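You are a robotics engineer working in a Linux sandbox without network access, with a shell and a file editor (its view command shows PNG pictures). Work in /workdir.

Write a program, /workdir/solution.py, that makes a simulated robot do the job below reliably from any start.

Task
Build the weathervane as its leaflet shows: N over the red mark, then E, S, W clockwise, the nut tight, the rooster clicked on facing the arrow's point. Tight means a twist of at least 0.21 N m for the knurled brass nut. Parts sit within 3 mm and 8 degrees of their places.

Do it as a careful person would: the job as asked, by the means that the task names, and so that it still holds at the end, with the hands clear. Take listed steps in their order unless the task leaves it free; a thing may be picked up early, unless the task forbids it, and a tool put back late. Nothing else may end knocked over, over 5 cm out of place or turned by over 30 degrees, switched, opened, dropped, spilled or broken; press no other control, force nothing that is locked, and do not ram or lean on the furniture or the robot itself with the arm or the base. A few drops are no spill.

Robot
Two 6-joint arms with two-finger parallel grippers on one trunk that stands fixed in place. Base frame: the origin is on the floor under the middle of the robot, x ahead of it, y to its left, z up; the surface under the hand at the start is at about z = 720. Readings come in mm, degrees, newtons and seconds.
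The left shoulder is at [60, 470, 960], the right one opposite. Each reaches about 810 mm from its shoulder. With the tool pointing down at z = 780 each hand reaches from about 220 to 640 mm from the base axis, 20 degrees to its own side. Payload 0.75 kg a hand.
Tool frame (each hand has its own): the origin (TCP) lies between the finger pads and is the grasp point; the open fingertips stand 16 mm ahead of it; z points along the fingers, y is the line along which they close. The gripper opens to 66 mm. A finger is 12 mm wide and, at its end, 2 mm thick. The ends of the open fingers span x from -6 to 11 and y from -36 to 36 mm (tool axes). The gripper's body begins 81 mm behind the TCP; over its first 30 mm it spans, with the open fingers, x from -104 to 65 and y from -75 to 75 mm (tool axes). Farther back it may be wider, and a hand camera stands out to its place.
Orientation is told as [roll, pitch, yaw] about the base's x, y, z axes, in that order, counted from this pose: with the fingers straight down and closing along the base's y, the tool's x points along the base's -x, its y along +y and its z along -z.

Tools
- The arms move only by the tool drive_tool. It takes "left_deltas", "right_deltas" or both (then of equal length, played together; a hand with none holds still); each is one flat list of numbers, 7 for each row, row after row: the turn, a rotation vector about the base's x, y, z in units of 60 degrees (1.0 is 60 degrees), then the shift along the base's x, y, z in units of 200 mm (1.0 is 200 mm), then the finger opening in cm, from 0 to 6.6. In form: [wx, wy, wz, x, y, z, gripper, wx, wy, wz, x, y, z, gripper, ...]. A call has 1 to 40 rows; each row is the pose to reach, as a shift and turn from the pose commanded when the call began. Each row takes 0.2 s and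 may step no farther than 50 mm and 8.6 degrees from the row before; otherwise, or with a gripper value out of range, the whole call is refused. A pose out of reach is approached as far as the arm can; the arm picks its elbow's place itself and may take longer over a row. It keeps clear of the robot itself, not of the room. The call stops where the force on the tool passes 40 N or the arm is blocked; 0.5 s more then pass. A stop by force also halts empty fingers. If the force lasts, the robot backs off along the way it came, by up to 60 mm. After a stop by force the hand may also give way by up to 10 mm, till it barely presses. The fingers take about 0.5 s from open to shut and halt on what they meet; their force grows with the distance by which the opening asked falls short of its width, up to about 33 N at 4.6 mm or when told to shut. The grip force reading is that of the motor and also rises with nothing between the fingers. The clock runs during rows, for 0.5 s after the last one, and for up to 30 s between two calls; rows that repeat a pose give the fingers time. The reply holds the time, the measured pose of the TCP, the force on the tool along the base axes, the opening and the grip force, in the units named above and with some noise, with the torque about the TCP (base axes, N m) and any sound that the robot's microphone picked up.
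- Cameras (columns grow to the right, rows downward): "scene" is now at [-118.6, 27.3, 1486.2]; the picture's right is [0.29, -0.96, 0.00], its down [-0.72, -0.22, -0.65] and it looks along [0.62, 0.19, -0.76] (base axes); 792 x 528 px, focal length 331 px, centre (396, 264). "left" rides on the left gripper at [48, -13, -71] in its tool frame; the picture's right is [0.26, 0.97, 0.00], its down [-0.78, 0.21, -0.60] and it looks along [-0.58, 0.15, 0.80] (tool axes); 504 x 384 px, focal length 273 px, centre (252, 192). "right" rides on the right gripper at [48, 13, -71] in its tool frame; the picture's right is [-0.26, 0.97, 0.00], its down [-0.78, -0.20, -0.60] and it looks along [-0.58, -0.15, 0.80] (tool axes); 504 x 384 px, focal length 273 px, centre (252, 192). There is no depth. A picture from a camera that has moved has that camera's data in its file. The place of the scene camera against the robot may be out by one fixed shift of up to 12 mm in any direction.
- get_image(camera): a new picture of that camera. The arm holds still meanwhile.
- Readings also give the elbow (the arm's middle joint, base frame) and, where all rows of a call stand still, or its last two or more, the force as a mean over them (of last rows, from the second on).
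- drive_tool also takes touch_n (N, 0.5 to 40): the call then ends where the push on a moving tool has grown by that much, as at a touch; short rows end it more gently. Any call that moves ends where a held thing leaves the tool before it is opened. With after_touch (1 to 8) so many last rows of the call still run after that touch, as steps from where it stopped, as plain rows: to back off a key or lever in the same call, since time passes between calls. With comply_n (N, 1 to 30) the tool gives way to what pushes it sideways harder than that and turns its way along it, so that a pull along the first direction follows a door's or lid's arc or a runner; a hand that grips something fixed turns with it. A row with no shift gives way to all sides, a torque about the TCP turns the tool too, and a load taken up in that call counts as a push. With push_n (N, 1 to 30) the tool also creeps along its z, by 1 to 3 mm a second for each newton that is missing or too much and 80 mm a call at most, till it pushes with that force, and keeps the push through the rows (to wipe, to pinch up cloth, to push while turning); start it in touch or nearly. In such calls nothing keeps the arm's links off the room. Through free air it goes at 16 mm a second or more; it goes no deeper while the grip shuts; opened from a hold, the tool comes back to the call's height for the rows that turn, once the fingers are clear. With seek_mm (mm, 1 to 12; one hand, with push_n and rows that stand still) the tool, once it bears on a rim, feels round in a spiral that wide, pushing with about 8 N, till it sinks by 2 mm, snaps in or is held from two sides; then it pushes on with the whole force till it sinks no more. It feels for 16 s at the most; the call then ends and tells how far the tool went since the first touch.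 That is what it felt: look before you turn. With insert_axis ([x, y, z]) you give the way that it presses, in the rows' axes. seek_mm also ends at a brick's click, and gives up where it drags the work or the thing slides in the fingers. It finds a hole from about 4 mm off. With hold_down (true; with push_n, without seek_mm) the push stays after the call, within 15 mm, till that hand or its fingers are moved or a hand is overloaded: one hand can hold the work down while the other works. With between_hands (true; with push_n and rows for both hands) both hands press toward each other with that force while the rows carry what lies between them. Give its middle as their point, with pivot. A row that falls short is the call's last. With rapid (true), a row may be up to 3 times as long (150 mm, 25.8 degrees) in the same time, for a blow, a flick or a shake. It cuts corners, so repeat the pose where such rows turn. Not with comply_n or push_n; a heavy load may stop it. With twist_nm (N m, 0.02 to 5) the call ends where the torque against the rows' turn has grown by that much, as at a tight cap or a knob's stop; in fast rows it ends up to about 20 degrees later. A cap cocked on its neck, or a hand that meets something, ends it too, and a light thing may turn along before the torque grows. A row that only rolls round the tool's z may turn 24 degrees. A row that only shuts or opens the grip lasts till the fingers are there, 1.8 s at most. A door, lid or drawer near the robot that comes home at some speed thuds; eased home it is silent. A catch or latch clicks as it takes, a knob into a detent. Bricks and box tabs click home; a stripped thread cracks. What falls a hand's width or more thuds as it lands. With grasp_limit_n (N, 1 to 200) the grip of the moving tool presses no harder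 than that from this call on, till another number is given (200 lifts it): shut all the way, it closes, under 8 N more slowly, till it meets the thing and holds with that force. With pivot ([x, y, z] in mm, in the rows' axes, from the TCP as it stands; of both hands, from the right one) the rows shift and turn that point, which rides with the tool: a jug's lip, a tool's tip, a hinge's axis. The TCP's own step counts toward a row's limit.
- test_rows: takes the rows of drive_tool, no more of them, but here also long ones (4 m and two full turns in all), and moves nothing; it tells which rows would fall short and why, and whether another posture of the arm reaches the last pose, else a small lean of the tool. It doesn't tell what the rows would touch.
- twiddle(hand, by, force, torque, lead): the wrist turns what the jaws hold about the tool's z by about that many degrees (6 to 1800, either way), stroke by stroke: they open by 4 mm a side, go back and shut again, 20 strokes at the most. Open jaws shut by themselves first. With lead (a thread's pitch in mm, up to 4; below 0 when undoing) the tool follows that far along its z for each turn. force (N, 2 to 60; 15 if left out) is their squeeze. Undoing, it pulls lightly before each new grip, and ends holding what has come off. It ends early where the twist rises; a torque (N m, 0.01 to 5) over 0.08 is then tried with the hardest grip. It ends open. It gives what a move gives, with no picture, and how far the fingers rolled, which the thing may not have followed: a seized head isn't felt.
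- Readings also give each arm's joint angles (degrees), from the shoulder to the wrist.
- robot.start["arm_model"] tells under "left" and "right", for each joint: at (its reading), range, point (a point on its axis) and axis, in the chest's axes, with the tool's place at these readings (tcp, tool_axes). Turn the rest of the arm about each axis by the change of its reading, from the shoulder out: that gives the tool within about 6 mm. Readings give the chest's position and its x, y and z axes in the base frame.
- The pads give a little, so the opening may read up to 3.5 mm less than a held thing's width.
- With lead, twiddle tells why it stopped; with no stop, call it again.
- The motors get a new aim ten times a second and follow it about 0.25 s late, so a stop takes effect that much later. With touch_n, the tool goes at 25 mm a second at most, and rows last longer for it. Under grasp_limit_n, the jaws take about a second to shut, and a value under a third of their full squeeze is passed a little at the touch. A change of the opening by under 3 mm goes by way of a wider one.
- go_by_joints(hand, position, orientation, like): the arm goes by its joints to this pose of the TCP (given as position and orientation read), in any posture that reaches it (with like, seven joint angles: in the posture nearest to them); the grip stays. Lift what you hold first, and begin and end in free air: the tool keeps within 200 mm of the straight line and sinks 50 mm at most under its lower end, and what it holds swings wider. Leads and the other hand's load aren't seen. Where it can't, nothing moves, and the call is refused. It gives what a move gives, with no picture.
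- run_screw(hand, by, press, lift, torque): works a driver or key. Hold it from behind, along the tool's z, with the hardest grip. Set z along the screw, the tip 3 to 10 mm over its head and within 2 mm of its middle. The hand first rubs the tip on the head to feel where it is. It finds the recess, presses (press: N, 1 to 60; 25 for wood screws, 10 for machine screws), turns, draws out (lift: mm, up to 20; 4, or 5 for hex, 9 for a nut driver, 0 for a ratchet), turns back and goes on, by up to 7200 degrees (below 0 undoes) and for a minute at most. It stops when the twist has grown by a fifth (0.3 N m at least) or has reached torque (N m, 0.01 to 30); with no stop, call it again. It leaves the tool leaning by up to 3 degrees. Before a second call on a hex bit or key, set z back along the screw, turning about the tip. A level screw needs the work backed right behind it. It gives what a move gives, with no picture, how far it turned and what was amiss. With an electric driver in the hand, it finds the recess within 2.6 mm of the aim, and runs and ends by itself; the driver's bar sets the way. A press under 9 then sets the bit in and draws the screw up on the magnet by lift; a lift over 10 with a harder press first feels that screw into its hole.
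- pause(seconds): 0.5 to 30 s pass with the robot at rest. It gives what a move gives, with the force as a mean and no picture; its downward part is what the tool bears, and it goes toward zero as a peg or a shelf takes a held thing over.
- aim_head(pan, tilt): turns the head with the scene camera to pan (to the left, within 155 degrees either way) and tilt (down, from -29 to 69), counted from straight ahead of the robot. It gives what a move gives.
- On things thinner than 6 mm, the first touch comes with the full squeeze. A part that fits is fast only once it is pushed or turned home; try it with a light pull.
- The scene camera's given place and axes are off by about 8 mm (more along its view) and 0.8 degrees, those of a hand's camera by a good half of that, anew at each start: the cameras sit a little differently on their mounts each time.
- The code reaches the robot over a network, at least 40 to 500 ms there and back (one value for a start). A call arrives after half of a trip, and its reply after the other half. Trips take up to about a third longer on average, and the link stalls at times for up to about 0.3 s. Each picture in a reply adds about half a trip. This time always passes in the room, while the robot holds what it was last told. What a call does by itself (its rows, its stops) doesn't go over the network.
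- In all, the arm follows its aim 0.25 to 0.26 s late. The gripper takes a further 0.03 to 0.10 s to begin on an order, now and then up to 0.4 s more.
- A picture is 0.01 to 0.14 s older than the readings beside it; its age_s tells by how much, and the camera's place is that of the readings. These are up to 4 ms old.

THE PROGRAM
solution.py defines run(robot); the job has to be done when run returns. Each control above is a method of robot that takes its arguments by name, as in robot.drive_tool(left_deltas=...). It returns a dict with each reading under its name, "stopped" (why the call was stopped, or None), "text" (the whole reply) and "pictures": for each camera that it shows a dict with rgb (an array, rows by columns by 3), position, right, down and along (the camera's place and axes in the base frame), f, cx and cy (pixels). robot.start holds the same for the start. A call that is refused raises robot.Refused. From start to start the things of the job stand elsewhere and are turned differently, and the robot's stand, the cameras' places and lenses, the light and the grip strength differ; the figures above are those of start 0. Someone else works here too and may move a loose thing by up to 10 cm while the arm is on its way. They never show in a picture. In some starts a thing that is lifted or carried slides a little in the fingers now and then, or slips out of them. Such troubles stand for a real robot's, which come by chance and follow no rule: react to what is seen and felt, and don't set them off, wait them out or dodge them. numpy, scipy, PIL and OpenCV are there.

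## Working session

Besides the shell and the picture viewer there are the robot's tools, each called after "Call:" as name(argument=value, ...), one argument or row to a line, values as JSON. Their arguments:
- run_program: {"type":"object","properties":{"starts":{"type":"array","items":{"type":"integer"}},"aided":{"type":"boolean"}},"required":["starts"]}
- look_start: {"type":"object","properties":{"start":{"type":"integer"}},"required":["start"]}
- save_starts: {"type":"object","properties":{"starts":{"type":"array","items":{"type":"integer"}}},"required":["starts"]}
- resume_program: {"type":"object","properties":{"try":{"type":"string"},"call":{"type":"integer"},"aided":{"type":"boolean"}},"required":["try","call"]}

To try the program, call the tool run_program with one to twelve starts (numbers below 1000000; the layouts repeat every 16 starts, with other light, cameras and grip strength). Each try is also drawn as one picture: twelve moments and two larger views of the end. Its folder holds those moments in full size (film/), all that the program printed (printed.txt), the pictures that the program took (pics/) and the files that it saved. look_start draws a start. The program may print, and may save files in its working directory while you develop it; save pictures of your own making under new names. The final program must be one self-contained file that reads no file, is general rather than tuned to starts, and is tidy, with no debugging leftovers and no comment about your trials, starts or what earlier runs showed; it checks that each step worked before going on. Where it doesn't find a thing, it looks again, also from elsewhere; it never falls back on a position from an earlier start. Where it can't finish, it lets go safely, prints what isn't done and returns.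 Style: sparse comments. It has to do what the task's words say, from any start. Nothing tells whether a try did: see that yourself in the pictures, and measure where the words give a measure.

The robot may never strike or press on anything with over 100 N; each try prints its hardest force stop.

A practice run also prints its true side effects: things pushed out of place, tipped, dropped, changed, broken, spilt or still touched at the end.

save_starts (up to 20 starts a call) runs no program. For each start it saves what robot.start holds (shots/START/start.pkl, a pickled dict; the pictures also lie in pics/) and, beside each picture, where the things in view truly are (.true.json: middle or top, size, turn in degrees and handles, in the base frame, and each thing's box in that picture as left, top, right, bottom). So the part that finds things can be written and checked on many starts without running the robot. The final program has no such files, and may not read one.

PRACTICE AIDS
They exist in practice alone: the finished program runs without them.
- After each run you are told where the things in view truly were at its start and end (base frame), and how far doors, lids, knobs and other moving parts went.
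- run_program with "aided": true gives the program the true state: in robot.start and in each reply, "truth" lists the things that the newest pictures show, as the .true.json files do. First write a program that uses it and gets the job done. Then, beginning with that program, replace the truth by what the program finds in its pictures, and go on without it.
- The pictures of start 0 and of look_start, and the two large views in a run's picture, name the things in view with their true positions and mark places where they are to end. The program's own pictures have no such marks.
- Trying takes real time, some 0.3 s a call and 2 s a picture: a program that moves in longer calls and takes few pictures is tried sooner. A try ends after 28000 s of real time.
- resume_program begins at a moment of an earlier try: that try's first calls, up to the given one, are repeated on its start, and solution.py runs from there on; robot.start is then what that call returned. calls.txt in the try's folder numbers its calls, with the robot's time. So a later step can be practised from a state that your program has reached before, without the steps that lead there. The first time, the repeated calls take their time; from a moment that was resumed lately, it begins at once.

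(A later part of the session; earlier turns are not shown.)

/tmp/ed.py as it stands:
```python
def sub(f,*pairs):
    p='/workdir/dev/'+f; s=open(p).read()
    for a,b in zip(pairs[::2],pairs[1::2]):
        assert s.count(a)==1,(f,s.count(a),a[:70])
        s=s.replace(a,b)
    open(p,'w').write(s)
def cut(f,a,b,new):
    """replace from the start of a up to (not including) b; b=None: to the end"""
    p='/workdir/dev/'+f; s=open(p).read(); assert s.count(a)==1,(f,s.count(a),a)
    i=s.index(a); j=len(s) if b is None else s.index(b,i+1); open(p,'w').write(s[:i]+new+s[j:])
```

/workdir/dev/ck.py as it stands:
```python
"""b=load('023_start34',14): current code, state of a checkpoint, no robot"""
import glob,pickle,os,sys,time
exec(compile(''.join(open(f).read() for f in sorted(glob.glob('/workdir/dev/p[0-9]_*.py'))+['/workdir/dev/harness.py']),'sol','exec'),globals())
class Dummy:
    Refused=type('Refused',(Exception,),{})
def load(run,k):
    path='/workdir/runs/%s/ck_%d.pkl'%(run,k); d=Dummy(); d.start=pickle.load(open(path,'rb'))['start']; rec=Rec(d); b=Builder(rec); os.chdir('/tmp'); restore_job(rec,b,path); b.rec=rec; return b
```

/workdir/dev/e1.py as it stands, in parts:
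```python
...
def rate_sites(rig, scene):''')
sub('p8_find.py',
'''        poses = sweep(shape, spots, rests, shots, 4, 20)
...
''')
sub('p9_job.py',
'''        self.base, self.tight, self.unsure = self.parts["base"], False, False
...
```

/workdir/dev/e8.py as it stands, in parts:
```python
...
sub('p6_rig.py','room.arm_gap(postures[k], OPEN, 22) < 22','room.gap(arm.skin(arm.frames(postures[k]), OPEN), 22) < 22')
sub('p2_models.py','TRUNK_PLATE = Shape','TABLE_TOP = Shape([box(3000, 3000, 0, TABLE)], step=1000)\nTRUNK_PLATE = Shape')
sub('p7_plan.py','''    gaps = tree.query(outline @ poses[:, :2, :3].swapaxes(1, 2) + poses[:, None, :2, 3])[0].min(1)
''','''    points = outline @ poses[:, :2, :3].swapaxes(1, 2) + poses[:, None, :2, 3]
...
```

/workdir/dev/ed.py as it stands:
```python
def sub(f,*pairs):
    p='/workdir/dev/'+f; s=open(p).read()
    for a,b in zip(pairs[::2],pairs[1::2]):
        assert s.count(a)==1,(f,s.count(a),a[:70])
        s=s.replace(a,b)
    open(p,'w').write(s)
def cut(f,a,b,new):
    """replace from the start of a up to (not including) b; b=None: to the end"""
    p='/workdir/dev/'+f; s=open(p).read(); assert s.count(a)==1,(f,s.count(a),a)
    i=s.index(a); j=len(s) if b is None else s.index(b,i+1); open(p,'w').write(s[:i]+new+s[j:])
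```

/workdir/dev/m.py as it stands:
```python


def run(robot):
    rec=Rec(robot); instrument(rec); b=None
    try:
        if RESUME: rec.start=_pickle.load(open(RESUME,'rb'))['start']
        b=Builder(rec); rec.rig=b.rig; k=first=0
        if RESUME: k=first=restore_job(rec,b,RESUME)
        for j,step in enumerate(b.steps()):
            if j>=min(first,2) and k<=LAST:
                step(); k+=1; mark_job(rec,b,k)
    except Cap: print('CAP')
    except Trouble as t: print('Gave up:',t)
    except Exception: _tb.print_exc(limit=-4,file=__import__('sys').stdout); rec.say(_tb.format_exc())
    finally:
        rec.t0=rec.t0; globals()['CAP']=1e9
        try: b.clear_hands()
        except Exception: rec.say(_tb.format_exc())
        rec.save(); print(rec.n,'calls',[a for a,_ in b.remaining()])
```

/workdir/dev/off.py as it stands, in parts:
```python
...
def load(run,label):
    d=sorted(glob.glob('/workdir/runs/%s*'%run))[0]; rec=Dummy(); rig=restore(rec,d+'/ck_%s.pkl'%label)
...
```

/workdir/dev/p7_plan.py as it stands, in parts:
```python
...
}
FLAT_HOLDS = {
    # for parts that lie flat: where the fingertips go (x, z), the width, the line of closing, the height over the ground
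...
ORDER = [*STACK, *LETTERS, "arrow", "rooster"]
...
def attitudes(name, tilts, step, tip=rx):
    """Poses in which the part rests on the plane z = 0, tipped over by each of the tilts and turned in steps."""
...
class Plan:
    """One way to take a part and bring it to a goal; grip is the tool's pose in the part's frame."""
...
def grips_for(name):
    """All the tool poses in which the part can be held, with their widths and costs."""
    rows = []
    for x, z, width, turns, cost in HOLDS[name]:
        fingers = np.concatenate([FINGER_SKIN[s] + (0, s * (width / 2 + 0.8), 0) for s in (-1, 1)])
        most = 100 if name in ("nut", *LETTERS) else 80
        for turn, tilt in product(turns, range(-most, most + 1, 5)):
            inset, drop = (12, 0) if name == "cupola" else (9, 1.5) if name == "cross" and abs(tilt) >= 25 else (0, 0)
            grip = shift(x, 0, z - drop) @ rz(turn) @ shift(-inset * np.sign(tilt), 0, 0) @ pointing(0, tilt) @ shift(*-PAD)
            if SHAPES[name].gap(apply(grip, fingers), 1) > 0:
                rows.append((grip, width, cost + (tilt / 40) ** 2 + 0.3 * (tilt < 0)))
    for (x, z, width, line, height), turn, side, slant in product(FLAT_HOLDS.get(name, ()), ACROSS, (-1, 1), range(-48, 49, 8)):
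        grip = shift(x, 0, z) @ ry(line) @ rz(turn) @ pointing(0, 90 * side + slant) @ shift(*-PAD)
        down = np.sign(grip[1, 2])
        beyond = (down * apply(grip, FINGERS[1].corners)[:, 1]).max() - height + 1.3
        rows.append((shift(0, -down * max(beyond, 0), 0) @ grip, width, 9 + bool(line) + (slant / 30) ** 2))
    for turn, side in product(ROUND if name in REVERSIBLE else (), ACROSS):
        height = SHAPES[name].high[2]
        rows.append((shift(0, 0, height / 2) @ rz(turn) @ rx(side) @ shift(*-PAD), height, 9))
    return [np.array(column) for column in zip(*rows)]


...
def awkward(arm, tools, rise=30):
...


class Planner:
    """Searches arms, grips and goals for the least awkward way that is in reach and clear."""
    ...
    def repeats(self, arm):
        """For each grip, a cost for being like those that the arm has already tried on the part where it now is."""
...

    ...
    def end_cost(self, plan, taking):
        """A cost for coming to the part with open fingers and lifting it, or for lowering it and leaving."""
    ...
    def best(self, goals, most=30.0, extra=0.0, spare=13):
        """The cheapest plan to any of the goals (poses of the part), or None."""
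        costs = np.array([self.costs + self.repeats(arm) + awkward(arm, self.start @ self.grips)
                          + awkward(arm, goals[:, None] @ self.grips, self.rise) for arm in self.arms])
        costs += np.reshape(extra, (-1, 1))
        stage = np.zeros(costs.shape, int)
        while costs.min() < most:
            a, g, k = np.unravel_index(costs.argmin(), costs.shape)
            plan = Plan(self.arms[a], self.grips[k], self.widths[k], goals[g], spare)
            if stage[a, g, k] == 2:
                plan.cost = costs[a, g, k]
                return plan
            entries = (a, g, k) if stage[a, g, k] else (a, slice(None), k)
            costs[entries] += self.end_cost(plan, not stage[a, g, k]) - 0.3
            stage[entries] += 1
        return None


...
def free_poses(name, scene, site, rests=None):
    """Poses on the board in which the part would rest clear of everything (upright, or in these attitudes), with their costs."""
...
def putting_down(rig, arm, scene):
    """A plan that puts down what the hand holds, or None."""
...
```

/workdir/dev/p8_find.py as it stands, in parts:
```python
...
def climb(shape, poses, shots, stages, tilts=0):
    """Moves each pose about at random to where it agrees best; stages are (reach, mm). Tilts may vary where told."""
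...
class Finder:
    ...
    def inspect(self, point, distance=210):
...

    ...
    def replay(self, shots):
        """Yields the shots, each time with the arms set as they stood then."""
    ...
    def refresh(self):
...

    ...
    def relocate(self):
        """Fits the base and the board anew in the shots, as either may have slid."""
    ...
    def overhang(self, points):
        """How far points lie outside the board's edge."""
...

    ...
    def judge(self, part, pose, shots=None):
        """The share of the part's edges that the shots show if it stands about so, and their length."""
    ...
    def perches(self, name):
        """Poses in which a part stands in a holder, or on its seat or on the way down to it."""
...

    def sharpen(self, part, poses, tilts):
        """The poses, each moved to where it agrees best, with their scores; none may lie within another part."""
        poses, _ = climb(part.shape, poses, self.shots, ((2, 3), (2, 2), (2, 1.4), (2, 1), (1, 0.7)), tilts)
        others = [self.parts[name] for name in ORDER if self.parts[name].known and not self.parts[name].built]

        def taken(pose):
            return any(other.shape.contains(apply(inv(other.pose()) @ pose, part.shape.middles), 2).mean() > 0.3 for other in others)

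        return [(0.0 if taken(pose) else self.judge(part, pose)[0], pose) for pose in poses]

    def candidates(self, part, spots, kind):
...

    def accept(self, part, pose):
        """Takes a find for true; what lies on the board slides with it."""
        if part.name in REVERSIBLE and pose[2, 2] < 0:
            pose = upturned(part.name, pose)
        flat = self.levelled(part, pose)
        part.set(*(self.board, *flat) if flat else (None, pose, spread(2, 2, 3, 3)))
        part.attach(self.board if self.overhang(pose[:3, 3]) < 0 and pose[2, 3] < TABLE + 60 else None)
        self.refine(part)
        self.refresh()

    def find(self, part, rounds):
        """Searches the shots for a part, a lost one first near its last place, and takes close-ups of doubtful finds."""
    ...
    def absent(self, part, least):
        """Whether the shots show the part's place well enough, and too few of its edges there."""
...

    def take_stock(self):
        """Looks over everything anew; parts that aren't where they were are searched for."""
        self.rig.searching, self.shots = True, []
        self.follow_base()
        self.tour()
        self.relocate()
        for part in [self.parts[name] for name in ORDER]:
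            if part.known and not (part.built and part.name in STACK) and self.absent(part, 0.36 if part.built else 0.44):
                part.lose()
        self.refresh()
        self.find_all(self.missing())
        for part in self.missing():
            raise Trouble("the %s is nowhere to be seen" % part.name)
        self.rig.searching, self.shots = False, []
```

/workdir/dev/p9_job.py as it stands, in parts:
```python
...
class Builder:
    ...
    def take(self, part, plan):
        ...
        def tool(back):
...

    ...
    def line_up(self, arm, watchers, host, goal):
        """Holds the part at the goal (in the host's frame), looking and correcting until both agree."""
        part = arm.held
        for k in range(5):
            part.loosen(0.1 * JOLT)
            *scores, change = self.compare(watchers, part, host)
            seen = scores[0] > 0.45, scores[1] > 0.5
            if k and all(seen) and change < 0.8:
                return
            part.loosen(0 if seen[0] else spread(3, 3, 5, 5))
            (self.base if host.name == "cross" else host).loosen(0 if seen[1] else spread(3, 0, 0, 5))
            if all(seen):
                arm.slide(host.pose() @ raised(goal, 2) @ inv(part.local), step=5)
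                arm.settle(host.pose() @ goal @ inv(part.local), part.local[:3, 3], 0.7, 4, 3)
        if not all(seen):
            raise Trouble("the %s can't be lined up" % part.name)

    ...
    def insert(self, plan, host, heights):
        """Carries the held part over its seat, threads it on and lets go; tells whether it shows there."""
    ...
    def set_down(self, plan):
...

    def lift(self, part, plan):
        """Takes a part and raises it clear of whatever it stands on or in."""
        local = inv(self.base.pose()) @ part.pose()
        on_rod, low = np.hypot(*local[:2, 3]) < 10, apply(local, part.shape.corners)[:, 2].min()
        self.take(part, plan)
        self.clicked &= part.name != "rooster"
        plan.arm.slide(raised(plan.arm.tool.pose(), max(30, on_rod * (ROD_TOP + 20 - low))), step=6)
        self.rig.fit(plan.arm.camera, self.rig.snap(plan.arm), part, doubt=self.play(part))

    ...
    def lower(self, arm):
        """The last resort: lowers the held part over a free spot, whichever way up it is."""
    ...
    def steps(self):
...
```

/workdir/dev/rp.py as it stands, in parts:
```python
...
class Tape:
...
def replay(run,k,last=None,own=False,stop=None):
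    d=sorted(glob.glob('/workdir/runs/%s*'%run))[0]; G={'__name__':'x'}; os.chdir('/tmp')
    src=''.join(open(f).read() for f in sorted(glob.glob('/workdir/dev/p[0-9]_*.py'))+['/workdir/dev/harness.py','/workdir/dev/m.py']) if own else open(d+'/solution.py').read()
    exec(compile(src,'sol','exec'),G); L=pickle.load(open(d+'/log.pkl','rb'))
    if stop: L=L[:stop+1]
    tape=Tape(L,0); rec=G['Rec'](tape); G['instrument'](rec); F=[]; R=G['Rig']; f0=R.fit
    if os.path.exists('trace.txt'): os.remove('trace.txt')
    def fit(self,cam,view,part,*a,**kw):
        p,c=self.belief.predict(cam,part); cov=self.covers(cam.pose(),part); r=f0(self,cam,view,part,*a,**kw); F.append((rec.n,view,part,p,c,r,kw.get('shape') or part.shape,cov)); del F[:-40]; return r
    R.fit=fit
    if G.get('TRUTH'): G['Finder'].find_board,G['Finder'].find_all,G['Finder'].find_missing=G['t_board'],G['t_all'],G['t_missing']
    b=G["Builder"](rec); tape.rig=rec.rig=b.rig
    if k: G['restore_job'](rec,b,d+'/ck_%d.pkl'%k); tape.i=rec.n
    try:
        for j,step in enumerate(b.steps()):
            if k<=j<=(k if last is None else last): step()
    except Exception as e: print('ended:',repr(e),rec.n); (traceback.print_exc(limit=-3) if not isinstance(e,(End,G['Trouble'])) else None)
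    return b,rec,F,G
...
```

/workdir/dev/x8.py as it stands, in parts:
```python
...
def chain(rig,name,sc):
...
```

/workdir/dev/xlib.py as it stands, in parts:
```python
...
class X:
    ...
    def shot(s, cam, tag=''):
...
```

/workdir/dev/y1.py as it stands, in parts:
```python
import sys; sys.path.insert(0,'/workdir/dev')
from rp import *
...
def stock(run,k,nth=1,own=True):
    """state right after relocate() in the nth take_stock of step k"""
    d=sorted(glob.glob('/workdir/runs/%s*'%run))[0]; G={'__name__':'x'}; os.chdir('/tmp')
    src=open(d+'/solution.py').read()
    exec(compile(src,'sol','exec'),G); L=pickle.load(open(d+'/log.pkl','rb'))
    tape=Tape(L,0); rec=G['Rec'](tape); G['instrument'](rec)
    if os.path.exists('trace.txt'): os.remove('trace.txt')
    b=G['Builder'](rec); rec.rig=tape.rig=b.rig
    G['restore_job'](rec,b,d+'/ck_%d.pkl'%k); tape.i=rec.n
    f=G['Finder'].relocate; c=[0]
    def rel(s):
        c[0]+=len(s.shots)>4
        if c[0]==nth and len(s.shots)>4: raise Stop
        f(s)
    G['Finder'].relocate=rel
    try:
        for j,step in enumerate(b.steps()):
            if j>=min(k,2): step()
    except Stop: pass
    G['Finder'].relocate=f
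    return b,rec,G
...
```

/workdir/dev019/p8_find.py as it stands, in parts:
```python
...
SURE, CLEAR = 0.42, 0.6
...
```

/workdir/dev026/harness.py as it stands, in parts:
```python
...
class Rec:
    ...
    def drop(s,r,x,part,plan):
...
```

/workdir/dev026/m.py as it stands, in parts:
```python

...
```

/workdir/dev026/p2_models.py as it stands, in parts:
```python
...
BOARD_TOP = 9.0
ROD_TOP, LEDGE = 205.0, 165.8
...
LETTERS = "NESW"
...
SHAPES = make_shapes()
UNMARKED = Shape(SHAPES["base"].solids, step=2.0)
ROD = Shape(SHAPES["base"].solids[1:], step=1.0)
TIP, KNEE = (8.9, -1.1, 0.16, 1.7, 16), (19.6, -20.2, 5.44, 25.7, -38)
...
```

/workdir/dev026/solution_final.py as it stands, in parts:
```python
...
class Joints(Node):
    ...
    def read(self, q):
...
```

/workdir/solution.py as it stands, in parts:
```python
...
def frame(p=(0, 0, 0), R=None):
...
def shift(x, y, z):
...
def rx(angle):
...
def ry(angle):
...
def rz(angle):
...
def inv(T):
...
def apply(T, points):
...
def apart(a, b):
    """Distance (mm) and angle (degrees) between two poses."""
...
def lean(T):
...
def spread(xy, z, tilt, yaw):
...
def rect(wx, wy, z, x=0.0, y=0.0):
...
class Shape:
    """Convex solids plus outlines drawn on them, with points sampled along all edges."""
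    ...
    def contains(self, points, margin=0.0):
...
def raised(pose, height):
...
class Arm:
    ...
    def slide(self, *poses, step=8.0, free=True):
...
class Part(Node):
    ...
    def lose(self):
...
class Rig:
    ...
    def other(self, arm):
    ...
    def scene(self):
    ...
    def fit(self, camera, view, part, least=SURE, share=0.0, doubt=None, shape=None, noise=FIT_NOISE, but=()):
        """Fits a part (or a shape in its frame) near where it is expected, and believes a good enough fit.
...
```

View /workdir/pics/a.png

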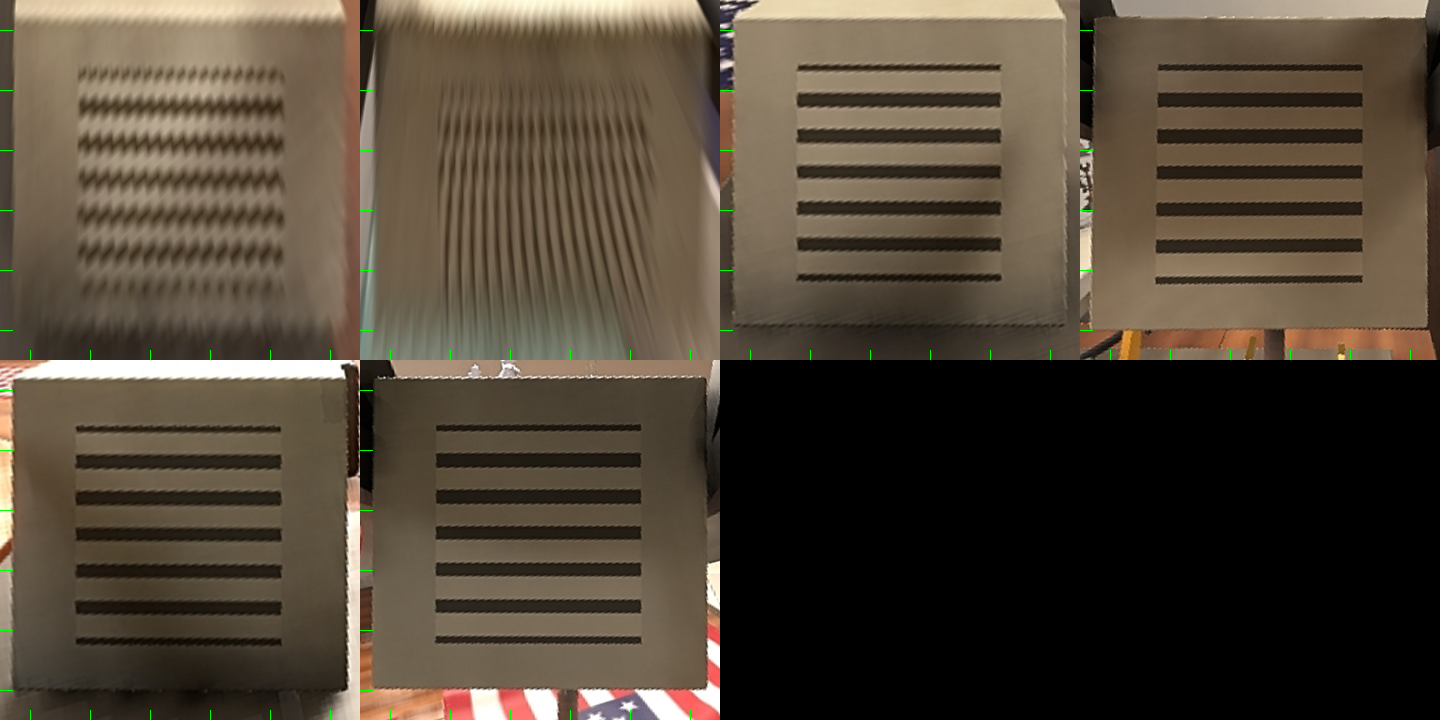

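```bash
cd /workdir; for r in 108 109; do echo == $r; awk '/DROP N/{p=1} p' runs/027_start$r/trace.txt | grep -E "DROP|RAISE|seek|found|cands|took|carry|no relay|unsettled|set down" | head -32 | sed -E 's/([LR]\.[a-zA-Z]+:[-0-9]+ ){6,}/.. /; s/([a-zA-Z]+:[0-9]+\/[0-9]+ ){2,}//' | cut -c1-200; done
```

```text
== 108
[500 1280s 2469r] DROP N row 7 of 19 at [ 424.1  -47.7 1042.9]
[501 1287s 2477r] RAISE the N slipped out of the left hand 
[524 1365s 2562r]  seek N N true [505.0, -134.0, 743.0] yaw -44.0 tilt 90 z [728.0, 757.0]
[529 1383s 2584r]   cands N  11 [(39, -9, -141, 2, 56), (34, 30, -141, 5, 34), (33, -27, -142, 4, 27)]
[529 1383s 2590r]   cands N tumbled 11 [(42, -56, -144, 5, 97), (38, -108, -148, -12, 67), (37, -126, -148, -14, 55)]
[529 1383s 2598r]   cands N propped 11 [(40, 14, -16, 11, 74), (36, 15, -13, 18, 89), (34, 36, 24, 27, 108)]
[539 1439s 2652r]   cands N  15 [(50, -107, -146, -9, 43), (50, -82, -142, 6, 50), (38, -56, -141, -3, 26)]
[539 1439s 2659r]   cands N tumbled 15 [(53, -152, -141, 21, 114), (51, -90, -144, -2, 81), (31, -93, 27, 10, 91)]
[539 1439s 2675r]   cands N propped 15 [(32, -94, 18, 0, 79), (31, -96, 18, 6, 96), (31, -52, -17, 5, 93)]
[544 1486s 2714r]   cands N  17 [(37, -6, -141, 1, 17), (36, 19, -141, 8, 13), (36, -53, -141, 0, 25)]
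[544 1486s 2721r]   cands N tumbled 17 [(46, -150, -139, 25, 113), (32, -94, 30, 13, 85), (29, -47, -10, 14, 93)]
[544 1486s 2738r]   cands N propped 17 [(33, -96, 28, 13, 83), (33, -61, -22, 26, 120), (32, -98, 22, 7, 86)]
[548 1522s 2777r]   cands N  19 [(62, 325, 243, -5, 13), (58, 325, 248, -8, 23), (58, 327, 238, -12, 17)]
[548 1522s 2779r]  found N .. err [284. 213.  -3.] yaw -91 lean 15/90
[553 1553s 2803r] took S L30 w5 x0(0.8) open 4.3 L.S:69 L.E:77 L.roo:- err [-0.5  0.7 -0.5]
[583 1620s 2919r] took E L25 w5 x0(1.4) open 4.0 L.E:72 L.arr:- L.roo:- err [-1.5 -0.4 -0.1]
[608 1672s 2996r] no relay N False
[608 1672s 2996r] no relay N True
[608 1672s 2997r] RAISE no grip brings the N to its place 
[630 1752s 3073r] no relay N False
[630 1752s 3073r] no relay N True
[630 1752s 3075r] RAISE no grip brings the N to its place 
[651 1830s 3154r] no relay N False
[651 1830s 3154r] no relay N True
[651 1830s 3156r] RAISE no grip brings the N to its place 
[672 1906s 3230r] no relay N False
[672 1906s 3230r] no relay N True
[672 1906s 3232r] RAISE no grip brings the N to its place 
[693 1986s 3313r] no relay N False
[693 1986s 3313r] no relay N True
[693 1986s 3315r] RAISE no grip brings the N to its place 
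[714 2068s 3399r] no relay N False
== 109
[532 1372s 2652r] DROP N row 4 of 22 at [443.5 -49.1 905.1]
[533 1378s 2657r] RAISE the N slipped out of the right hand 
[560 1465s 2749r]  seek N N true [446.0, -25.0, 731.0] yaw -25.0 tilt 90 z [729.0, 734.0]
[565 1490s 2773r]   cands N  12 [(33, -37, -18, 6, 17), (31, -29, -17, 8, 34), (28, -35, -18, 8, 15)]
[565 1490s 2778r]   cands N tumbled 12 [(64, 101, -95, 11, 86), (49, 100, -95, 12, 88), (46, 78, -35, 14, 94)]
[565 1490s 2786r]   cands N propped 12 [(37, -116, -144, 5, 77), (35, -115, -129, 26, 113), (32, -157, -141, -2, 55)]
[573 1537s 2842r]   cands N  15 [(33, -35, -17, 10, 23), (30, -30, -181, -2, 38), (30, 2, -139, 6, 15)]
[573 1537s 2847r]   cands N tumbled 15 [(69, 100, -95, 12, 88), (53, 101, -95, 11, 89), (51, 77, -34, 14, 92)]
[573 1537s 2855r]   cands N propped 15 [(43, -30, -138, 13, 85), (43, -19, -142, 6, 76), (41, 33, -143, 19, 86)]
[573 1537s 2855r]  found N .. err [0. 1. 1.] yaw 1 lean 90/90
[583 1585s 2893r] took S R30 w5 x0(1.3) open 3.9 R.S:70 R.N:- R.E:71 R.W:- R.roo:- err [ 0.3 -0.7  0.8]
[615 1656s 2988r] took E R20 w24 x0(2.7) open 22.6 R.E:87 R.N:- R.W:73 R.arr:- R.roo:- err [1.1 0.8 0.6]
[633 1698s 3045r]   pressed (4,) {'seek_mm': 3} moved [ -0.7  -0.7 -12.3]
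[646 1729s 3084r] took W R15 w37 x0(3.3) open 36.0 R.W:74 R.N:- R.arr:- R.roo:74 err [-1.  -0.1 -0.2]
[664 1784s 3164r]   pressed (4,) {'seek_mm': 3} moved [  0.6   3.1 -15. ]
[684 1815s 3215r] no relay N False
[684 1815s 3220r] no relay N True
[684 1815s 3241r] carry N R125 w33 x-0(22.6) spare 8 to (408.0 -54.9 731.1 y-25.0 l89.8)
[697 1875s 3290r] RAISE the fingers didn't get the N R.N:63
[722 1954s 3374r]  seek N N true [446.0, -20.0, 731.0] yaw 2.0 tilt 90 z [729.0, 734.0]
[722 1954s 3376r]   cands N  10 [(31, 88, -57, 0, 16), (30, 90, -59, 0, 13), (30, -12, -12, 11, 30)]
[722 1954s 3378r]   cands N tumbled 10 [(64, 106, -86, 11, 87), (60, 106, -86, 11, 86), (47, 107, -85, 10, 81)]
[722 1954s 3382r]   cands N propped 10 [(64, 105, -87, 12, 87), (60, 107, -86, 12, 87), (43, 99, -94, 10, 73)]
[729 1993s 3413r]  found N .. err [1. 1. 0.] yaw 0 lean 90/90
[729 1993s 3413r] no relay N False
[729 1993s 3417r] no relay N True
[729 1993s 3433r] carry N R110 w27 x-0(21.7) spare 8 to (419.7 -57.2 731.1 y1.6 l90.0)
[736 2034s 3460r] took N R110 w27 x-0(21.7) open 25.9 R.N:85 R.roo:- err [2.  2.1 1.1]
[746 2050s 3485r]  set down R.N:86 (420.3 -54.5 731.9 y3.5 l89.3) N true [416.0, -30.0, 731.0] yaw 2.0 tilt 90 z [729.0, 734.0]
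[746 2050s 3486r] no relay N False
[746 2050s 3489r] no relay N True
[746 2050s 3502r] carry N R117 w40 x1(21.5) spare 8 to (419.7 -57.2 731.3 y3.5 l89.3)
```

```bash
cd /workdir; cat > dev/y3.py <<'E'
import glob,re,pickle,numpy as np
for d in sorted(glob.glob('/workdir/runs/02[0-7]_*')):
    try: T=open(d+'/trace.txt').read().split('\n')
    except OSError: continue
    for i,l in enumerate(T):
        m=re.search(r'RAISE the (large ball|small ball|nut) slipped',l)
        if not m: continue
        k=m[1]; drop=[x for x in T[max(0,i-4):i] if 'DROP '+k in x]; seek=next((x for x in T[i:] if 'seek '+k in x),'')
        took=[x for x in T[:i] if 'took '+k in x][-1]
        print(d[-12:],k,drop[0].split('row')[1] if drop else 'natural','->',seek.split('true')[-1][:60])
E
python3 dev/y3.py; grep -l "" runs/026_start5[12]/* 2>/dev/null | head; tail -5 runs/026_start52/printed.txt
```

```text
/023_start38 large ball natural ->  [256.0, 50.0, 734.0] yaw -41.0 tilt 0 z [720.0, 748.0]
/023_start38 nut natural ->  [438.0, 336.0, 736.0] yaw -67.0 tilt 0 z [729.0, 743.0]
/024_start39 nut natural ->  [527.0, -296.0, 727.0] yaw 141.0 tilt 180 z [720.0, 734.0]
027_start100 large ball  0 of 14 at [374.7  44.8 840.7] ->  [361.0, 47.0, 743.0] yaw 134.0 tilt 0 z [729.0, 757.0]
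027_start100 nut  0 of 19 at [290.8  33.4 819.5] ->  [265.0, 42.0, 727.0] yaw -130.0 tilt 0 z [720.0, 734.0]
027_start102 nut  8 of 29 at [288.5 -37.2 866.1] ->  [597.0, 136.0, 13.0] yaw 61.0 tilt 90 z [-5.0, 31.0]
027_start104 nut  18 of 40 at [460.7 -57.5 954. ] ->  [478.0, -77.0, 736.0] yaw 70.0 tilt 180 z [729.0, 743.0]
027_start104 nut natural ->  [481.0, -77.0, 736.0] yaw 75.0 tilt 180 z [729.0, 743.0]
027_start104 large ball  4 of 18 at [498.5  65.3 895.6] ->  [514.0, 93.0, 743.0] yaw 150.0 tilt 0 z [729.0, 757.0]
027_start104 small ball  12 of 19 at [ 382.1  -28.3 1005. ] ->  [385.0, -27.0, 759.0] yaw 115.0 tilt 0 z [749.0, 769.0]
027_start105 large ball  10 of 23 at [449.9  36.7 941. ] ->  [527.0, 71.0, 743.0] yaw -126.0 tilt 180 z [729.0, 757.0]
027_start105 small ball  5 of 21 at [370.8 109.1 876.1] ->  [353.0, 114.0, 739.0] yaw -51.0 tilt 0 z [729.0, 749.0]
027_start105 nut  8 of 21 at [349.4 238.2 865.5] ->  [499.0, 260.0, 7.0] yaw -64.0 tilt 180 z [0.0, 14.0]
027_start106 large ball  2 of 18 at [ 425.8 -120.1  850.6] ->  [419.0, -124.0, 734.0] yaw -56.0 tilt 0 z [720.0, 748.0]
027_start106 small ball  4 of 18 at [593.8  81.8 955.2] ->  [618.0, 63.0, 742.0] yaw -53.0 tilt 124 z [722.0, 762.0]
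027_start106 nut  26 of 40 at [381.3  32.  964.8] ->  [391.0, -49.0, 736.0] yaw -118.0 tilt 0 z [729.0, 743.0]
027_start108 large ball  10 of 18 at [465.4 209.4 981.3] ->  [627.0, 250.0, 735.0] yaw -100.0 tilt 180 z [721.0, 749.0]
027_start109 nut  1 of 15 at [502.3  22.3 850.8] ->  [491.0, 27.0, 736.0] yaw -130.0 tilt 0 z [729.0, 743.0]
027_start110 large ball  6 of 20 at [441.6 -63.9 881.1] ->  [77.0, -547.0, 16.0] yaw -57.0 tilt 90 z [-7.0, 40.0]
027_start111 large ball  5 of 23 at [403.1 -67.2 917.9] ->  [413.0, -167.0, 16.0] yaw 100.0 tilt 90 z [-7.0, 40.0]
runs/026_start51/calls.txt
runs/026_start51/film.png
runs/026_start51/printed.txt
runs/026_start51/solution.py
runs/026_start52/calls.txt
runs/026_start52/film.png
runs/026_start52/printed.txt
runs/026_start52/solution.py
Not done: the E isn't in its slot
Not done: the S isn't in its slot
Not done: the W isn't in its slot
Not done: the arrow isn't on
Not done: the rooster isn't on
```

```bash
cd /workdir/dev; cp -r /workdir/dev /tmp/dev_before_028; cat > /tmp/e.py <<'E'
import sys; sys.path.insert(0,'/workdir/dev')
from ed import *
sub('p8_find.py','''        def taken(pose):
            return any(other.shape.contains(apply(inv(other.pose()) @ pose, part.shape.middles), 2).mean() > 0.3 for other in others)

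        return [(0.0 if taken(pose) else self.judge(part, pose)[0], pose) for pose in poses]
''','''        def taken(pose):
            return any(other.shape.contains(apply(inv(other.pose()) @ pose, part.shape.middles), 2).mean() > 0.3 for other in others)

        return [(0.0 if taken(pose) else self.judge(part, pose)[0] - 0.12 * self.unlikely(part, pose), pose) for pose in poses]
''','''    def sharpen(self, part, poses, tilts):''','''    def unlikely(self, part, pose):
        """Whether the part would be sunk into the ground, or be a letter that stands on its tab with nothing to hold it."""
        corners = apply(pose, part.shape.corners)
        heights = apply(inv(self.board.pose()), corners)[:, 2] - BOARD_TOP * (self.overhang(corners) < -3)
        stands = part.name in LETTERS and lean(pose) < 45
        return heights.min() < -5 or stands and min(apart(pose, perch)[0] for perch in self.perches(part.name)) > 10

    def sharpen(self, part, poses, tilts):''',
'''    def accept(self, part, pose):
        """Takes a find for true; what lies on the board slides with it."""
''','''    def by_louvres(self, pose):
        """The cupola is all but a cube, so its louvres have to tell which way the hole runs."""
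        middle = frame(LOUVRED.middle)
        poses, values = climb(LOUVRED, pose @ middle @ np.array([rx(0), rx(90), ry(90)]) @ inv(middle), self.shots, ((2, 2), (1, 1)), 0.3)
        return poses[values.argmax()]

    def accept(self, part, pose):
        """Takes a find for true; what lies on the board slides with it."""
        if part.name == "cupola" and part.lost:
            pose = self.by_louvres(pose)
''',
'''    def take_stock(self):''','''    def gone(self, part):
        """Whether a part has left its place; where the shots leave a doubt, close-ups decide."""
        if not self.absent(part, 0.36 if part.built else 0.44):
            return False
        count = len(self.shots)
        if not self.absent(part, 0.2):
            self.inspect(apply(part.pose(), part.shape.middle))
        fits = [self.rig.fit(shot.arm.camera, shot.view, part, SURE, 0.3, spread(5, 1, 3, 5)) for shot in self.replay(self.shots[count:])]
        return not any(fit and fit.score > SURE for fit in fits)

    def take_stock(self):''',
'''and self.absent(part, 0.36 if part.built else 0.44):
                part.lose()''','''and self.gone(part):
                part.lose()''')
sub('p2_models.py','''ROD = Shape(''','''LOUVRED = Shape(SHAPES["cupola"].solids, [(apply(rz(turn) @ shift(0, -27.9, z) @ rx(90), rect(34, 2.3, 0)), apply(rz(turn), (0, -1, 0)))
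                                          for turn in range(0, 360, 90) for z in range(14, 39, 6)])
ROD = Shape(''')
sub('p7_plan.py','''most = 100 if name in ("nut", *LETTERS) else 80''','''most = 110 if name == "roof" else 100 if name in ("nut", *LETTERS) else 80''',
'''        costs = np.array([self.costs + self.repeats(arm) + awkward(arm, self.start @ self.grips)
                          + awkward(arm, goals[:, None] @ self.grips, self.rise) for arm in self.arms])
''','''        costs = np.array([self.costs + self.repeats(arm) + awkward(arm, self.start @ self.grips)
                          + [awkward(arm, goal @ self.grips, self.rise) for goal in goals] for arm in self.arms])
''')
sub('p9_job.py','''    def lift(self, part, plan):
        """Takes a part and raises it clear of whatever it stands on or in."""
        local = inv(self.base.pose()) @ part.pose()
        on_rod, low = np.hypot(*local[:2, 3]) < 10, apply(local, part.shape.corners)[:, 2].min()
        self.take(part, plan)
        self.clicked &= part.name != "rooster"
        plan.arm.slide(raised(plan.arm.tool.pose(), max(30, on_rod * (ROD_TOP + 20 - low))), step=6)
''','''    def rise(self, arm, least):
        """Raises the held part clear of whatever it stands on or in."""
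        local = inv(self.base.pose()) @ arm.held.pose()
        on_rod, low = np.hypot(*local[:2, 3]) < 10, apply(local, arm.held.shape.corners)[:, 2].min()
        arm.slide(raised(arm.tool.pose(), max(least, on_rod * (ROD_TOP + 20 - low))), step=6)

    def lift(self, part, plan):
        self.take(part, plan)
        self.clicked &= part.name != "rooster"
        self.rise(plan.arm, 30)
''','''        part = arm.held
        try:
            plan = None if part is self.base or part.built else putting_down(self.rig, arm, self.rig.scene())
            if plan:
                self.set_down(plan)
        finally:
            if arm.held:
                if not (part is self.base or part.built):
                    self.lower(arm)
''','''        part = arm.held
        carried = not (part is self.base or part.built)
        try:
            if carried:
                self.rise(arm, 15)
                plan = putting_down(self.rig, arm, self.rig.scene())
                if plan:
                    self.set_down(plan)
        finally:
            if arm.held:
                if carried:
                    self.lower(arm)
''')
E
python3 /tmp/e.py; cat > y4.py <<'E'
from y1 import *
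import time
src=''.join(open(f).read() for f in sorted(glob.glob('/workdir/dev/p[0-9]_*.py'))); N={'__name__':'n'}; exec(compile(src,'new','exec'),N)
def survey(run):
    d=glob.glob('/workdir/runs/%s*'%run)[0]; G={'__name__':'x'}; os.chdir('/tmp'); exec(compile(open(d+'/solution.py').read(),'sol','exec'),G)
for run,k in [('027_start103',2),('027_start101',2),('027_start105',2),('027_start107',2),('027_start111',2),('024_start35',2)]:
    try:
        b,rec,G=stock(run,k); f=b.finder; f.relocate(); part=b.parts['cupola']
        if part.known: part.lose()
        f.refresh(); last=part.pose(); got=[]
        G['Finder'].accept=lambda s,p,pose:got.append(pose)
        f.find(part,7); pose=got[0]; L=N['LOUVRED']; m=N['frame'](L.middle); t=time.time()
        poses,v=N['climb'](L,pose@m@np.array([N['rx'](0),N['rx'](90),N['ry'](90)])@N['inv'](m),f.shots,((2,2),(1,1)),.3)
        print(run,len(f.shots),v.round(2).tolist(),[round(N['lean'](p)) for p in poses],'true tilt',rec.truth['cupola']['tilt'],'%.1fs'%(time.time()-t),flush=True)
    except Exception as e: print(run,repr(e)[:100])
E
time timeout 500 python3 y4.py 2>&1 | grep -v Setback
```

```text
027_start103 12 [0.39, 0.46, 0.13] [20, 72, 100] true tilt 112 0.1s
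027_start101 12 [0.34, 0.22, 0.2] [1, 89, 89] true tilt 0 0.0s
027_start105 12 [0.37, 0.24, 0.21] [1, 89, 89] true tilt 0 0.0s
027_start107 20 [0.44, 0.2, 0.23] [1, 89, 89] true tilt 0 0.0s
027_start111 FileNotFoundError(2, 'No such file or directory')
024_start35 FileNotFoundError(2, 'No such file or directory')
real	0m52.003s
user	1m12.063s
sys	0m0.673s
```

```bash
cd /workdir/dev; cat > y5.py <<'E'
from x8 import *
name,tilt=sys.argv[1],int(sys.argv[2]); rng=np.random.default_rng(1)
for run in eval(sys.argv[3]):
    b=load(run,ORDER.index(name)+2); sc=b.rig.scene()
    poses,_=free_poses(name,sc,sc['base'],attitudes(name,(tilt,),40))
    for T in poses[rng.choice(len(poses),int(sys.argv[4]))]:
        t=time.time(); print(run[-3:],ps(T),*chain(b.rig,name,{**sc,name:T}),'%.0fs'%(time.time()-t),flush=True)
E
(timeout 280 python3 y5.py roof 129 "['027_start101','027_start100']" 4 > /tmp/o1 2>&1 & timeout 280 python3 y5.py roof 129 "['027_start104','027_start108']" 4 > /tmp/o2 2>&1; wait); cat /tmp/o1 /tmp/o2 | cut -c1-230
```

```text
101 (508.2 66.3 759.2 y-80.0 l129.0) ['FREE:roof->l129 L102 w51 x-1(11.0) 2s'] False 22s
101 (524.7 51.7 759.2 y-160.0 l129.0) ['FREE:roof->l129 L89 w36 x-3(4.1) 3s'] False 24s
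101 (441.2 -23.8 759.1 y160.0 l129.0) [] False 20s
101 (458.8 -34.1 759.1 y-80.0 l129.0) ['o:roost->l0 R45 w6 x0(1.1) 15s', 'f:roof->l129 R90 w22 x0(13.1) 2s', 'mount R80 w22 x0(9.7)'] True 17s
100 (487.8 344.2 758.7 y-40.0 l129.0) ['f:roof->l129 L90 w22 x0(12.4) 1s', 'mount L90 w22 x0(6.8)'] True 1s
100 (516.3 336.2 758.7 y80.0 l129.0) ['FREE:roof->l129 L107 w58 x-5(4.8) 1s'] False 8s
100 (538.9 -22.7 759.1 y-120.0 l129.0) [] False 9s
100 (513.9 -113.8 759.2 y80.0 l129.0) ['FREE:roof->l129 R99 w55 x-2(13.5) 0s'] False 1s
104 (469.2 100.5 758.9 y-40.0 l129.0) ['FREE:roof->l129 L107 w58 x-5(5.7) 2s'] False 3s
104 (494.2 101.3 758.9 y-40.0 l129.0) ['FREE:roof->l129 L107 w58 x-5(3.5) 2s'] False 3s
104 (482.9 28.8 759.0 y160.0 l129.0) ['mount L85 w22 x0(9.7)'] True 0s
104 (464.1 3.6 759.0 y0.0 l129.0) ['FREE:roof->l129 R100 w53 x-10(9.9) 2s'] False 12s
108 (260.3 332.9 760.0 y40.0 l129.0) ['FREE:roof->l129 L107 w58 x5(4.4) 2s'] False 10s
108 (294.6 351.0 760.1 y-40.0 l129.0) ['FREE:roof->l129 L104 w57 x-1(5.1) 1s'] False 9s
108 (302.1 86.8 759.0 y-120.0 l129.0) ['FREE:roof->l129 L97 w55 x-1(11.9) 2s'] False 9s
108 (313.0 96.3 759.0 y80.0 l129.0) ['FREE:roof->l129 L100 w53 x-12(9.1) 2s', 'f:roof->l129 L90 w22 x0(19.8) 1s', 'mount L80 w22 x0(11.9)'] True 3s
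```

```bash
cd /workdir/dev; cat > y6.py <<'E'
from x8 import *
name='roof'; b=load('027_start104',3); sc=b.rig.scene()
G,W,C=grips_for(name); print(sorted({round(180-lean(g)) for g in G}))
for yaw in range(0,360,40):
    T=frame((480,100,729))@rz(yaw)@attitudes(name,(129,),400)[0]; P=Planner(b.rig,name,{**sc,name:T}); row=[]
    for arm in b.rig.arms:
        a=awkward(arm,T@G); ok=[k for k in np.flatnonzero(a<np.inf)]
        row.append((arm.side[0],[(round(180-lean(G[k])),round(float(a[k]),1),round(float(P.end_cost(Plan(arm,G[k],W[k],None),True)),1)) for k in ok][::2]))
    print(yaw,row)
E
python3 y6.py | cut -c1-330; sed -n '/^LOW/,/^class/p' p4_belief.py | head -90
```

```text
[0, 5, 10, 15, 20, 25, 30, 35, 40, 45, 50, 55, 60, 65, 70, 75, 80, 85, 90]
0 [('l', []), ('r', [])]
40 [('l', []), ('r', [])]
80 [('l', []), ('r', [])]
120 [('l', []), ('r', [])]
160 [('l', [(90, 0.0, 3.7), (80, 0.0, 3.5), (70, 0.0, inf), (60, 0.1, inf), (70, 0.0, inf), (80, 0.0, inf), (90, 0.0, 0.1)]), ('r', [])]
200 [('l', [(90, 1.1, 4.3), (80, 0.4, inf), (70, 1.4, inf), (60, 2.6, inf), (50, 3.4, inf), (55, 0.3, inf), (65, 0.1, inf), (75, 0.0, inf), (85, 0.7, 1.0)]), ('r', [])]
240 [('l', [(90, 4.6, 6.4), (80, 3.7, 8.1), (70, 4.3, inf), (55, 1.5, inf), (65, 1.4, inf), (75, 1.4, inf), (85, 3.6, inf)]), ('r', [])]
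280 [('l', [(90, 0.0, 6.6), (80, 0.0, inf), (70, 0.1, inf), (60, 0.5, inf), (50, 0.8, inf), (55, 0.0, inf), (65, 0.0, inf), (75, 0.0, inf), (85, 0.0, inf)]), ('r', [])]
320 [('l', []), ('r', [(90, 1.1, 6.0), (80, 6.1, inf), (70, 7.0, inf), (70, 5.3, inf), (80, 6.3, inf)])]
LOW = np.array([-173.0, -100, 28, -173, -100, -173])
HIGH = np.array([173.0, 70, 140, 173, 123, 173])
RESERVE = np.array([3, 2, 4, 3, 3, 3])
UPPER, FOREARM, HAND = (59.55, 0, 300), 300.0, 199.75
FLANGE = shift(HAND, 0, 0) @ ry(90)
AXES = (2, 1, 1, 0, 1, 0)


def links(q):
    """The frame behind each joint, and the tool's, seen from the shoulder."""
    frames = [rz(q[0])]
    for step in (ry(q[1]), shift(*UPPER) @ ry(q[2] - 90), shift(FOREARM, 0, 0) @ rx(q[3]), ry(q[4]), rx(q[5]), FLANGE):
        frames.append(frames[-1] @ step)
    return frames


def joint_rates(frames):
    axes = np.array([T[:3, k] for T, k in zip(frames, AXES)])
    return np.r_[np.cross([T[:3, 3] for T in frames[:6]], axes).T, axes.T] * DEG


def joints_for(tools):
    """Elbow-up joint angles for tool poses seen from the shoulder; NaN where out of reach."""
    x, y, z = np.moveaxis(tools[..., :3, 3] - HAND * tools[..., :3, 2], -1, 0)
    upper, slant = np.hypot(UPPER[0], UPPER[2]), np.arctan2(UPPER[0], UPPER[2])
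    cosine = (x * x + y * y + z * z - upper ** 2 - FOREARM ** 2) / (2 * upper * FOREARM)
    bend, turn = np.arccos(np.where(np.abs(cosine) < 1, cosine, np.nan)), np.arctan2(y, x)
    lift = np.arctan2(np.hypot(x, y), z) - np.arctan2(FOREARM * np.sin(bend), upper + FOREARM * cosine)
    c, s, up, out = (v[..., None] for v in (np.cos(turn), np.sin(turn), np.cos(lift + bend), np.sin(lift + bend)))
    X, Y, Z = np.moveaxis(tools[..., :3, :3], -2, 0)
    radial, across = c * X + s * Y, c * Y - s * X
    ahead, above = out * radial + up * Z, out * Z - up * radial
    wrist = np.arctan2(across[..., 2], -above[..., 2]), np.arccos(np.clip(ahead[..., 2], -1, 1)), np.arctan2(ahead[..., 1], -ahead[..., 0])
    return np.degrees(np.stack([turn, lift - slant, bend + slant, *wrist], -1))


def strain(q):
    """How awkward postures are: stretched out, near the wrist's dead point or near a limit."""
    under = ((-999, -999, 45, -110, 35, -125) - q) / (1, 1, 13, 40, 12, 25)
    over = (q - (999, 999, 128, 110, 105, 125)) / (1, 1, 12, 40, 10, 25)
    allowed = ((q > LOW + RESERVE) & (q < HIGH - RESERVE)).all(-1)
    return np.where(allowed, (np.maximum(np.maximum(under, over), 0) ** 2).sum(-1), np.inf)


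def pointing(bearing, tilt=0.0, roll=0.0):
    """Fingers down, then tilted toward the bearing."""
    return rz(bearing) @ ry(-tilt) @ rz(roll) @ ry(180)


def backed(tool, distance):
    return tool @ shift(0, 0, -distance)


def raised(pose, height):
    return shift(0, 0, height) @ pose


# ---------------------------------------------------------------- what is known, and how well

class Belief:
```

```bash
cd /workdir/dev; cat > /tmp/e.py <<'E'
import sys; sys.path.insert(0,'/workdir/dev')
from ed import *
sub('p7_plan.py','''            inset, drop = (12, 0) if name == "cupola" else (9, 1.5) if name == "cross" and abs(tilt) >= 25 else (0, 0)
            grip = shift(x, 0, z - drop)''','''            inset, drop = INSETS[name][1:] if name in INSETS and abs(tilt) >= INSETS[name][0] else (0, 0)
            grip = shift(x, 0, z - drop)''','''FLAT_HOLDS = {''','''INSETS = {
    # from what tilt of the hand on, how far the pads go toward it, and how far down
    "cupola": (0, 12, 0), "cross": (25, 9, 1.5), "roof": (95, 6, -3),
}
FLAT_HOLDS = {''')
E
python3 /tmp/e.py; python3 y6.py | cut -c1-200 | head -6; (timeout 200 python3 y5.py roof 129 "['027_start101','027_start100']" 4 > /tmp/o1 2>&1 & timeout 200 python3 y5.py roof 129 "['027_start104','027_start108']" 4 > /tmp/o2 2>&1; wait); cat /tmp/o1 /tmp/o2 | cut -c1-230
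```

```text
[0, 5, 10, 15, 20, 25, 30, 35, 40, 45, 50, 55, 60, 65, 70, 75, 80, 85, 90, 95, 100, 105, 110]
0 [('l', []), ('r', [])]
40 [('l', []), ('r', [])]
80 [('l', []), ('r', [])]
120 [('l', []), ('r', [])]
160 [('l', [(105, 0.0, 0.1), (95, 0.0, 0.0), (85, 0.0, 3.7), (75, 0.0, inf), (65, 0.0, inf), (65, 0.0, inf), (75, 0.0, inf), (85, 0.0, 0.6), (95, 0.0, 0.0), (105, 0.0, 0.0)]), ('r', [])]
101 (508.2 66.3 759.2 y-80.0 l129.0) ['FREE:roof->l129 L102 w51 x-1(11.0) 2s'] False 31s
101 (524.7 51.7 759.2 y-160.0 l129.0) ['FREE:roof->l129 L89 w36 x-3(4.1) 4s'] False 34s
101 (441.2 -23.8 759.1 y160.0 l129.0) [] False 22s
101 (458.8 -34.1 759.1 y-80.0 l129.0) ['o:roost->l0 R45 w6 x0(1.1) 16s', 'f:roof->l129 R105 w22 x0(6.3) 2s', 'mount R80 w22 x0(9.7)'] True 18s
100 (487.8 344.2 758.7 y-40.0 l129.0) ['f:roof->l129 L100 w22 x0(5.9) 1s', 'mount L90 w22 x0(6.8)'] True 1s
100 (516.3 336.2 758.7 y80.0 l129.0) ['FREE:roof->l129 L107 w58 x-5(4.8) 1s', 'f:roof->l129 L105 w22 x0(7.1) 1s', 'mount L85 w22 x0(4.0)'] True 2s
100 (538.9 -22.7 759.1 y-120.0 l129.0) ['o:roost->l0 L30 w6 x0(0.0) 9s', 'FREE:roof->l129 R106 w49 x-2(4.5) 3s'] False 33s
100 (513.9 -113.8 759.2 y80.0 l129.0) ['FREE:roof->l129 R99 w55 x-2(13.5) 0s'] False 1s
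104 (469.2 100.5 758.9 y-40.0 l129.0) ['f:roof->l129 L110 w22 x0(11.0) 2s', 'mount L85 w22 x0(9.6)'] True 2s
104 (494.2 101.3 758.9 y-40.0 l129.0) ['f:roof->l129 L105 w22 x0(6.9) 2s', 'mount L85 w22 x0(9.6)'] True 2s
104 (482.9 28.8 759.0 y160.0 l129.0) ['mount L85 w22 x0(9.7)'] True 0s
104 (464.1 3.6 759.0 y0.0 l129.0) ['FREE:roof->l129 R100 w53 x-10(9.9) 2s'] False 12s
108 (260.3 332.9 760.0 y40.0 l129.0) ['f:roof->l129 L110 w22 x0(10.6) 2s', 'mount L80 w22 x0(11.9)'] True 2s
108 (294.6 351.0 760.1 y-40.0 l129.0) ['FREE:roof->l129 L104 w57 x-1(5.1) 2s', 'f:roof->l129 L110 w22 x0(9.9) 2s', 'mount L80 w22 x0(11.9)'] True 4s
108 (302.1 86.8 759.0 y-120.0 l129.0) ['FREE:roof->l129 L97 w55 x-1(11.9) 2s', 'f:roof->l129 L105 w22 x0(11.2) 2s', 'mount L80 w22 x0(11.9)'] True 4s
108 (313.0 96.3 759.0 y80.0 l129.0) ['f:roof->l129 L105 w22 x0(9.2) 1s', 'mount L80 w22 x0(11.9)'] True 2s
```

```bash
cd /workdir/dev; cat > y7.py <<'E'
import sys; sys.path.insert(0,'/workdir/dev')
from rp import *
class Stop(BaseException): pass
def stock(run,k):
    d=sorted(glob.glob('/workdir/runs/%s*'%run))[0]; G={'__name__':'x'}; os.chdir('/tmp')
    src=''.join(open(f).read() for f in sorted(glob.glob('/workdir/dev/p[0-9]_*.py'))+['/workdir/dev/harness.py','/workdir/dev/m.py'])
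    exec(compile(src,'sol','exec'),G); L=pickle.load(open(d+'/log.pkl','rb'))
    tape=Tape(L,0); rec=G['Rec'](tape); G['instrument'](rec)
    if os.path.exists('trace.txt'): os.remove('trace.txt')
    b=G['Builder'](rec); rec.rig=tape.rig=b.rig
    G['restore_job'](rec,b,d+'/ck_%d.pkl'%k); tape.i=rec.n
    f=G['Finder'].take_stock
    def ts(s): f(s); raise Stop
    G['Finder'].take_stock=ts
    try:
        for j,step in enumerate(b.steps()):
            if j>=min(k,2): step()
    except Stop: pass
    except Exception as e: print('ended',repr(e))
    for l in open('/tmp/trace.txt'):
        if any(w in l for w in ('found','seek','BUG','cands','Error')): print(l.strip()[:60],'...',l.strip()[-70:])
for run,k in eval(sys.argv[1]): print(run); stock(run,k)
E
timeout 250 python3 y7.py "[('027_start103',2),('027_start101',2),('027_start100',4)]" 2>&1 | tail -30
```

```text
027_start103
Setback: the cupola slipped out of the left hand
[110 279s 5r]  seek cupola roo:69/1599 lar:74/549 cro:57/294 ... cupola true [389.0, 206.0, 769.0] yaw -111.0 tilt 112 z [729.0, 808.0]
[115 298s 6r]   cands cupola  12 [(69, -189, -35, 25, 19), ( ... , -189, -35, 25, 19), (66, -188, -35, 19, 22), (47, -196, -28, 22, 9)]
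[115 298s 6r]  found cupola L.cup:- L.cup:95 L.cup:93 L.cup: ... - R.cup:- R.cup:94 L.cup:95 L.cup:92 err [1. 0. 0.] yaw 15 lean 68/112
027_start101
Setback: the cupola slipped out of the left hand
[117 305s 5r]  seek cupola roo:63/1766 lar:65/438 cro:68/301 ... 30 cupola true [501.0, 138.0, 755.0] yaw -91.0 tilt 0 z [729.0, 781.0]
[122 325s 6r]   cands cupola  12 [(74, -123, 86, 10, 1), (74 ...  [(74, -123, 86, 10, 1), (74, -123, 86, 9, 0), (50, -133, 84, 15, 12)]
[122 325s 6r]  found cupola L.cup:83 L.cup:72 L.cup:- L.cup: ... :- R.cup:- R.cup:79 L.cup:73 L.cup:86 err [ 0. -1.  0.] yaw 0 lean 0/0
027_start100
Setback: the large ball slipped out of the left hand
[174 487s 9r]  seek large ball cro:77/4259 sma:61/482 nut:74 ... large ball true [361.0, 47.0, 743.0] yaw 134.0 tilt 0 z [729.0, 757.0]
[179 504s 10r]   cands large ball  12 [(79, 63, -60, 10, 0), ... 12 [(79, 63, -60, 10, 0), (24, 11, 154, -3, 37), (23, 14, 165, -5, 9)]
[179 504s 10r]  found large ball L.lar:86 L.lar:- L.lar:87 L ... :87 R.lar:86 R.lar:- L.lar:86 L.lar:- err [-1. -1. -0.] yaw 0 lean 0/0
```

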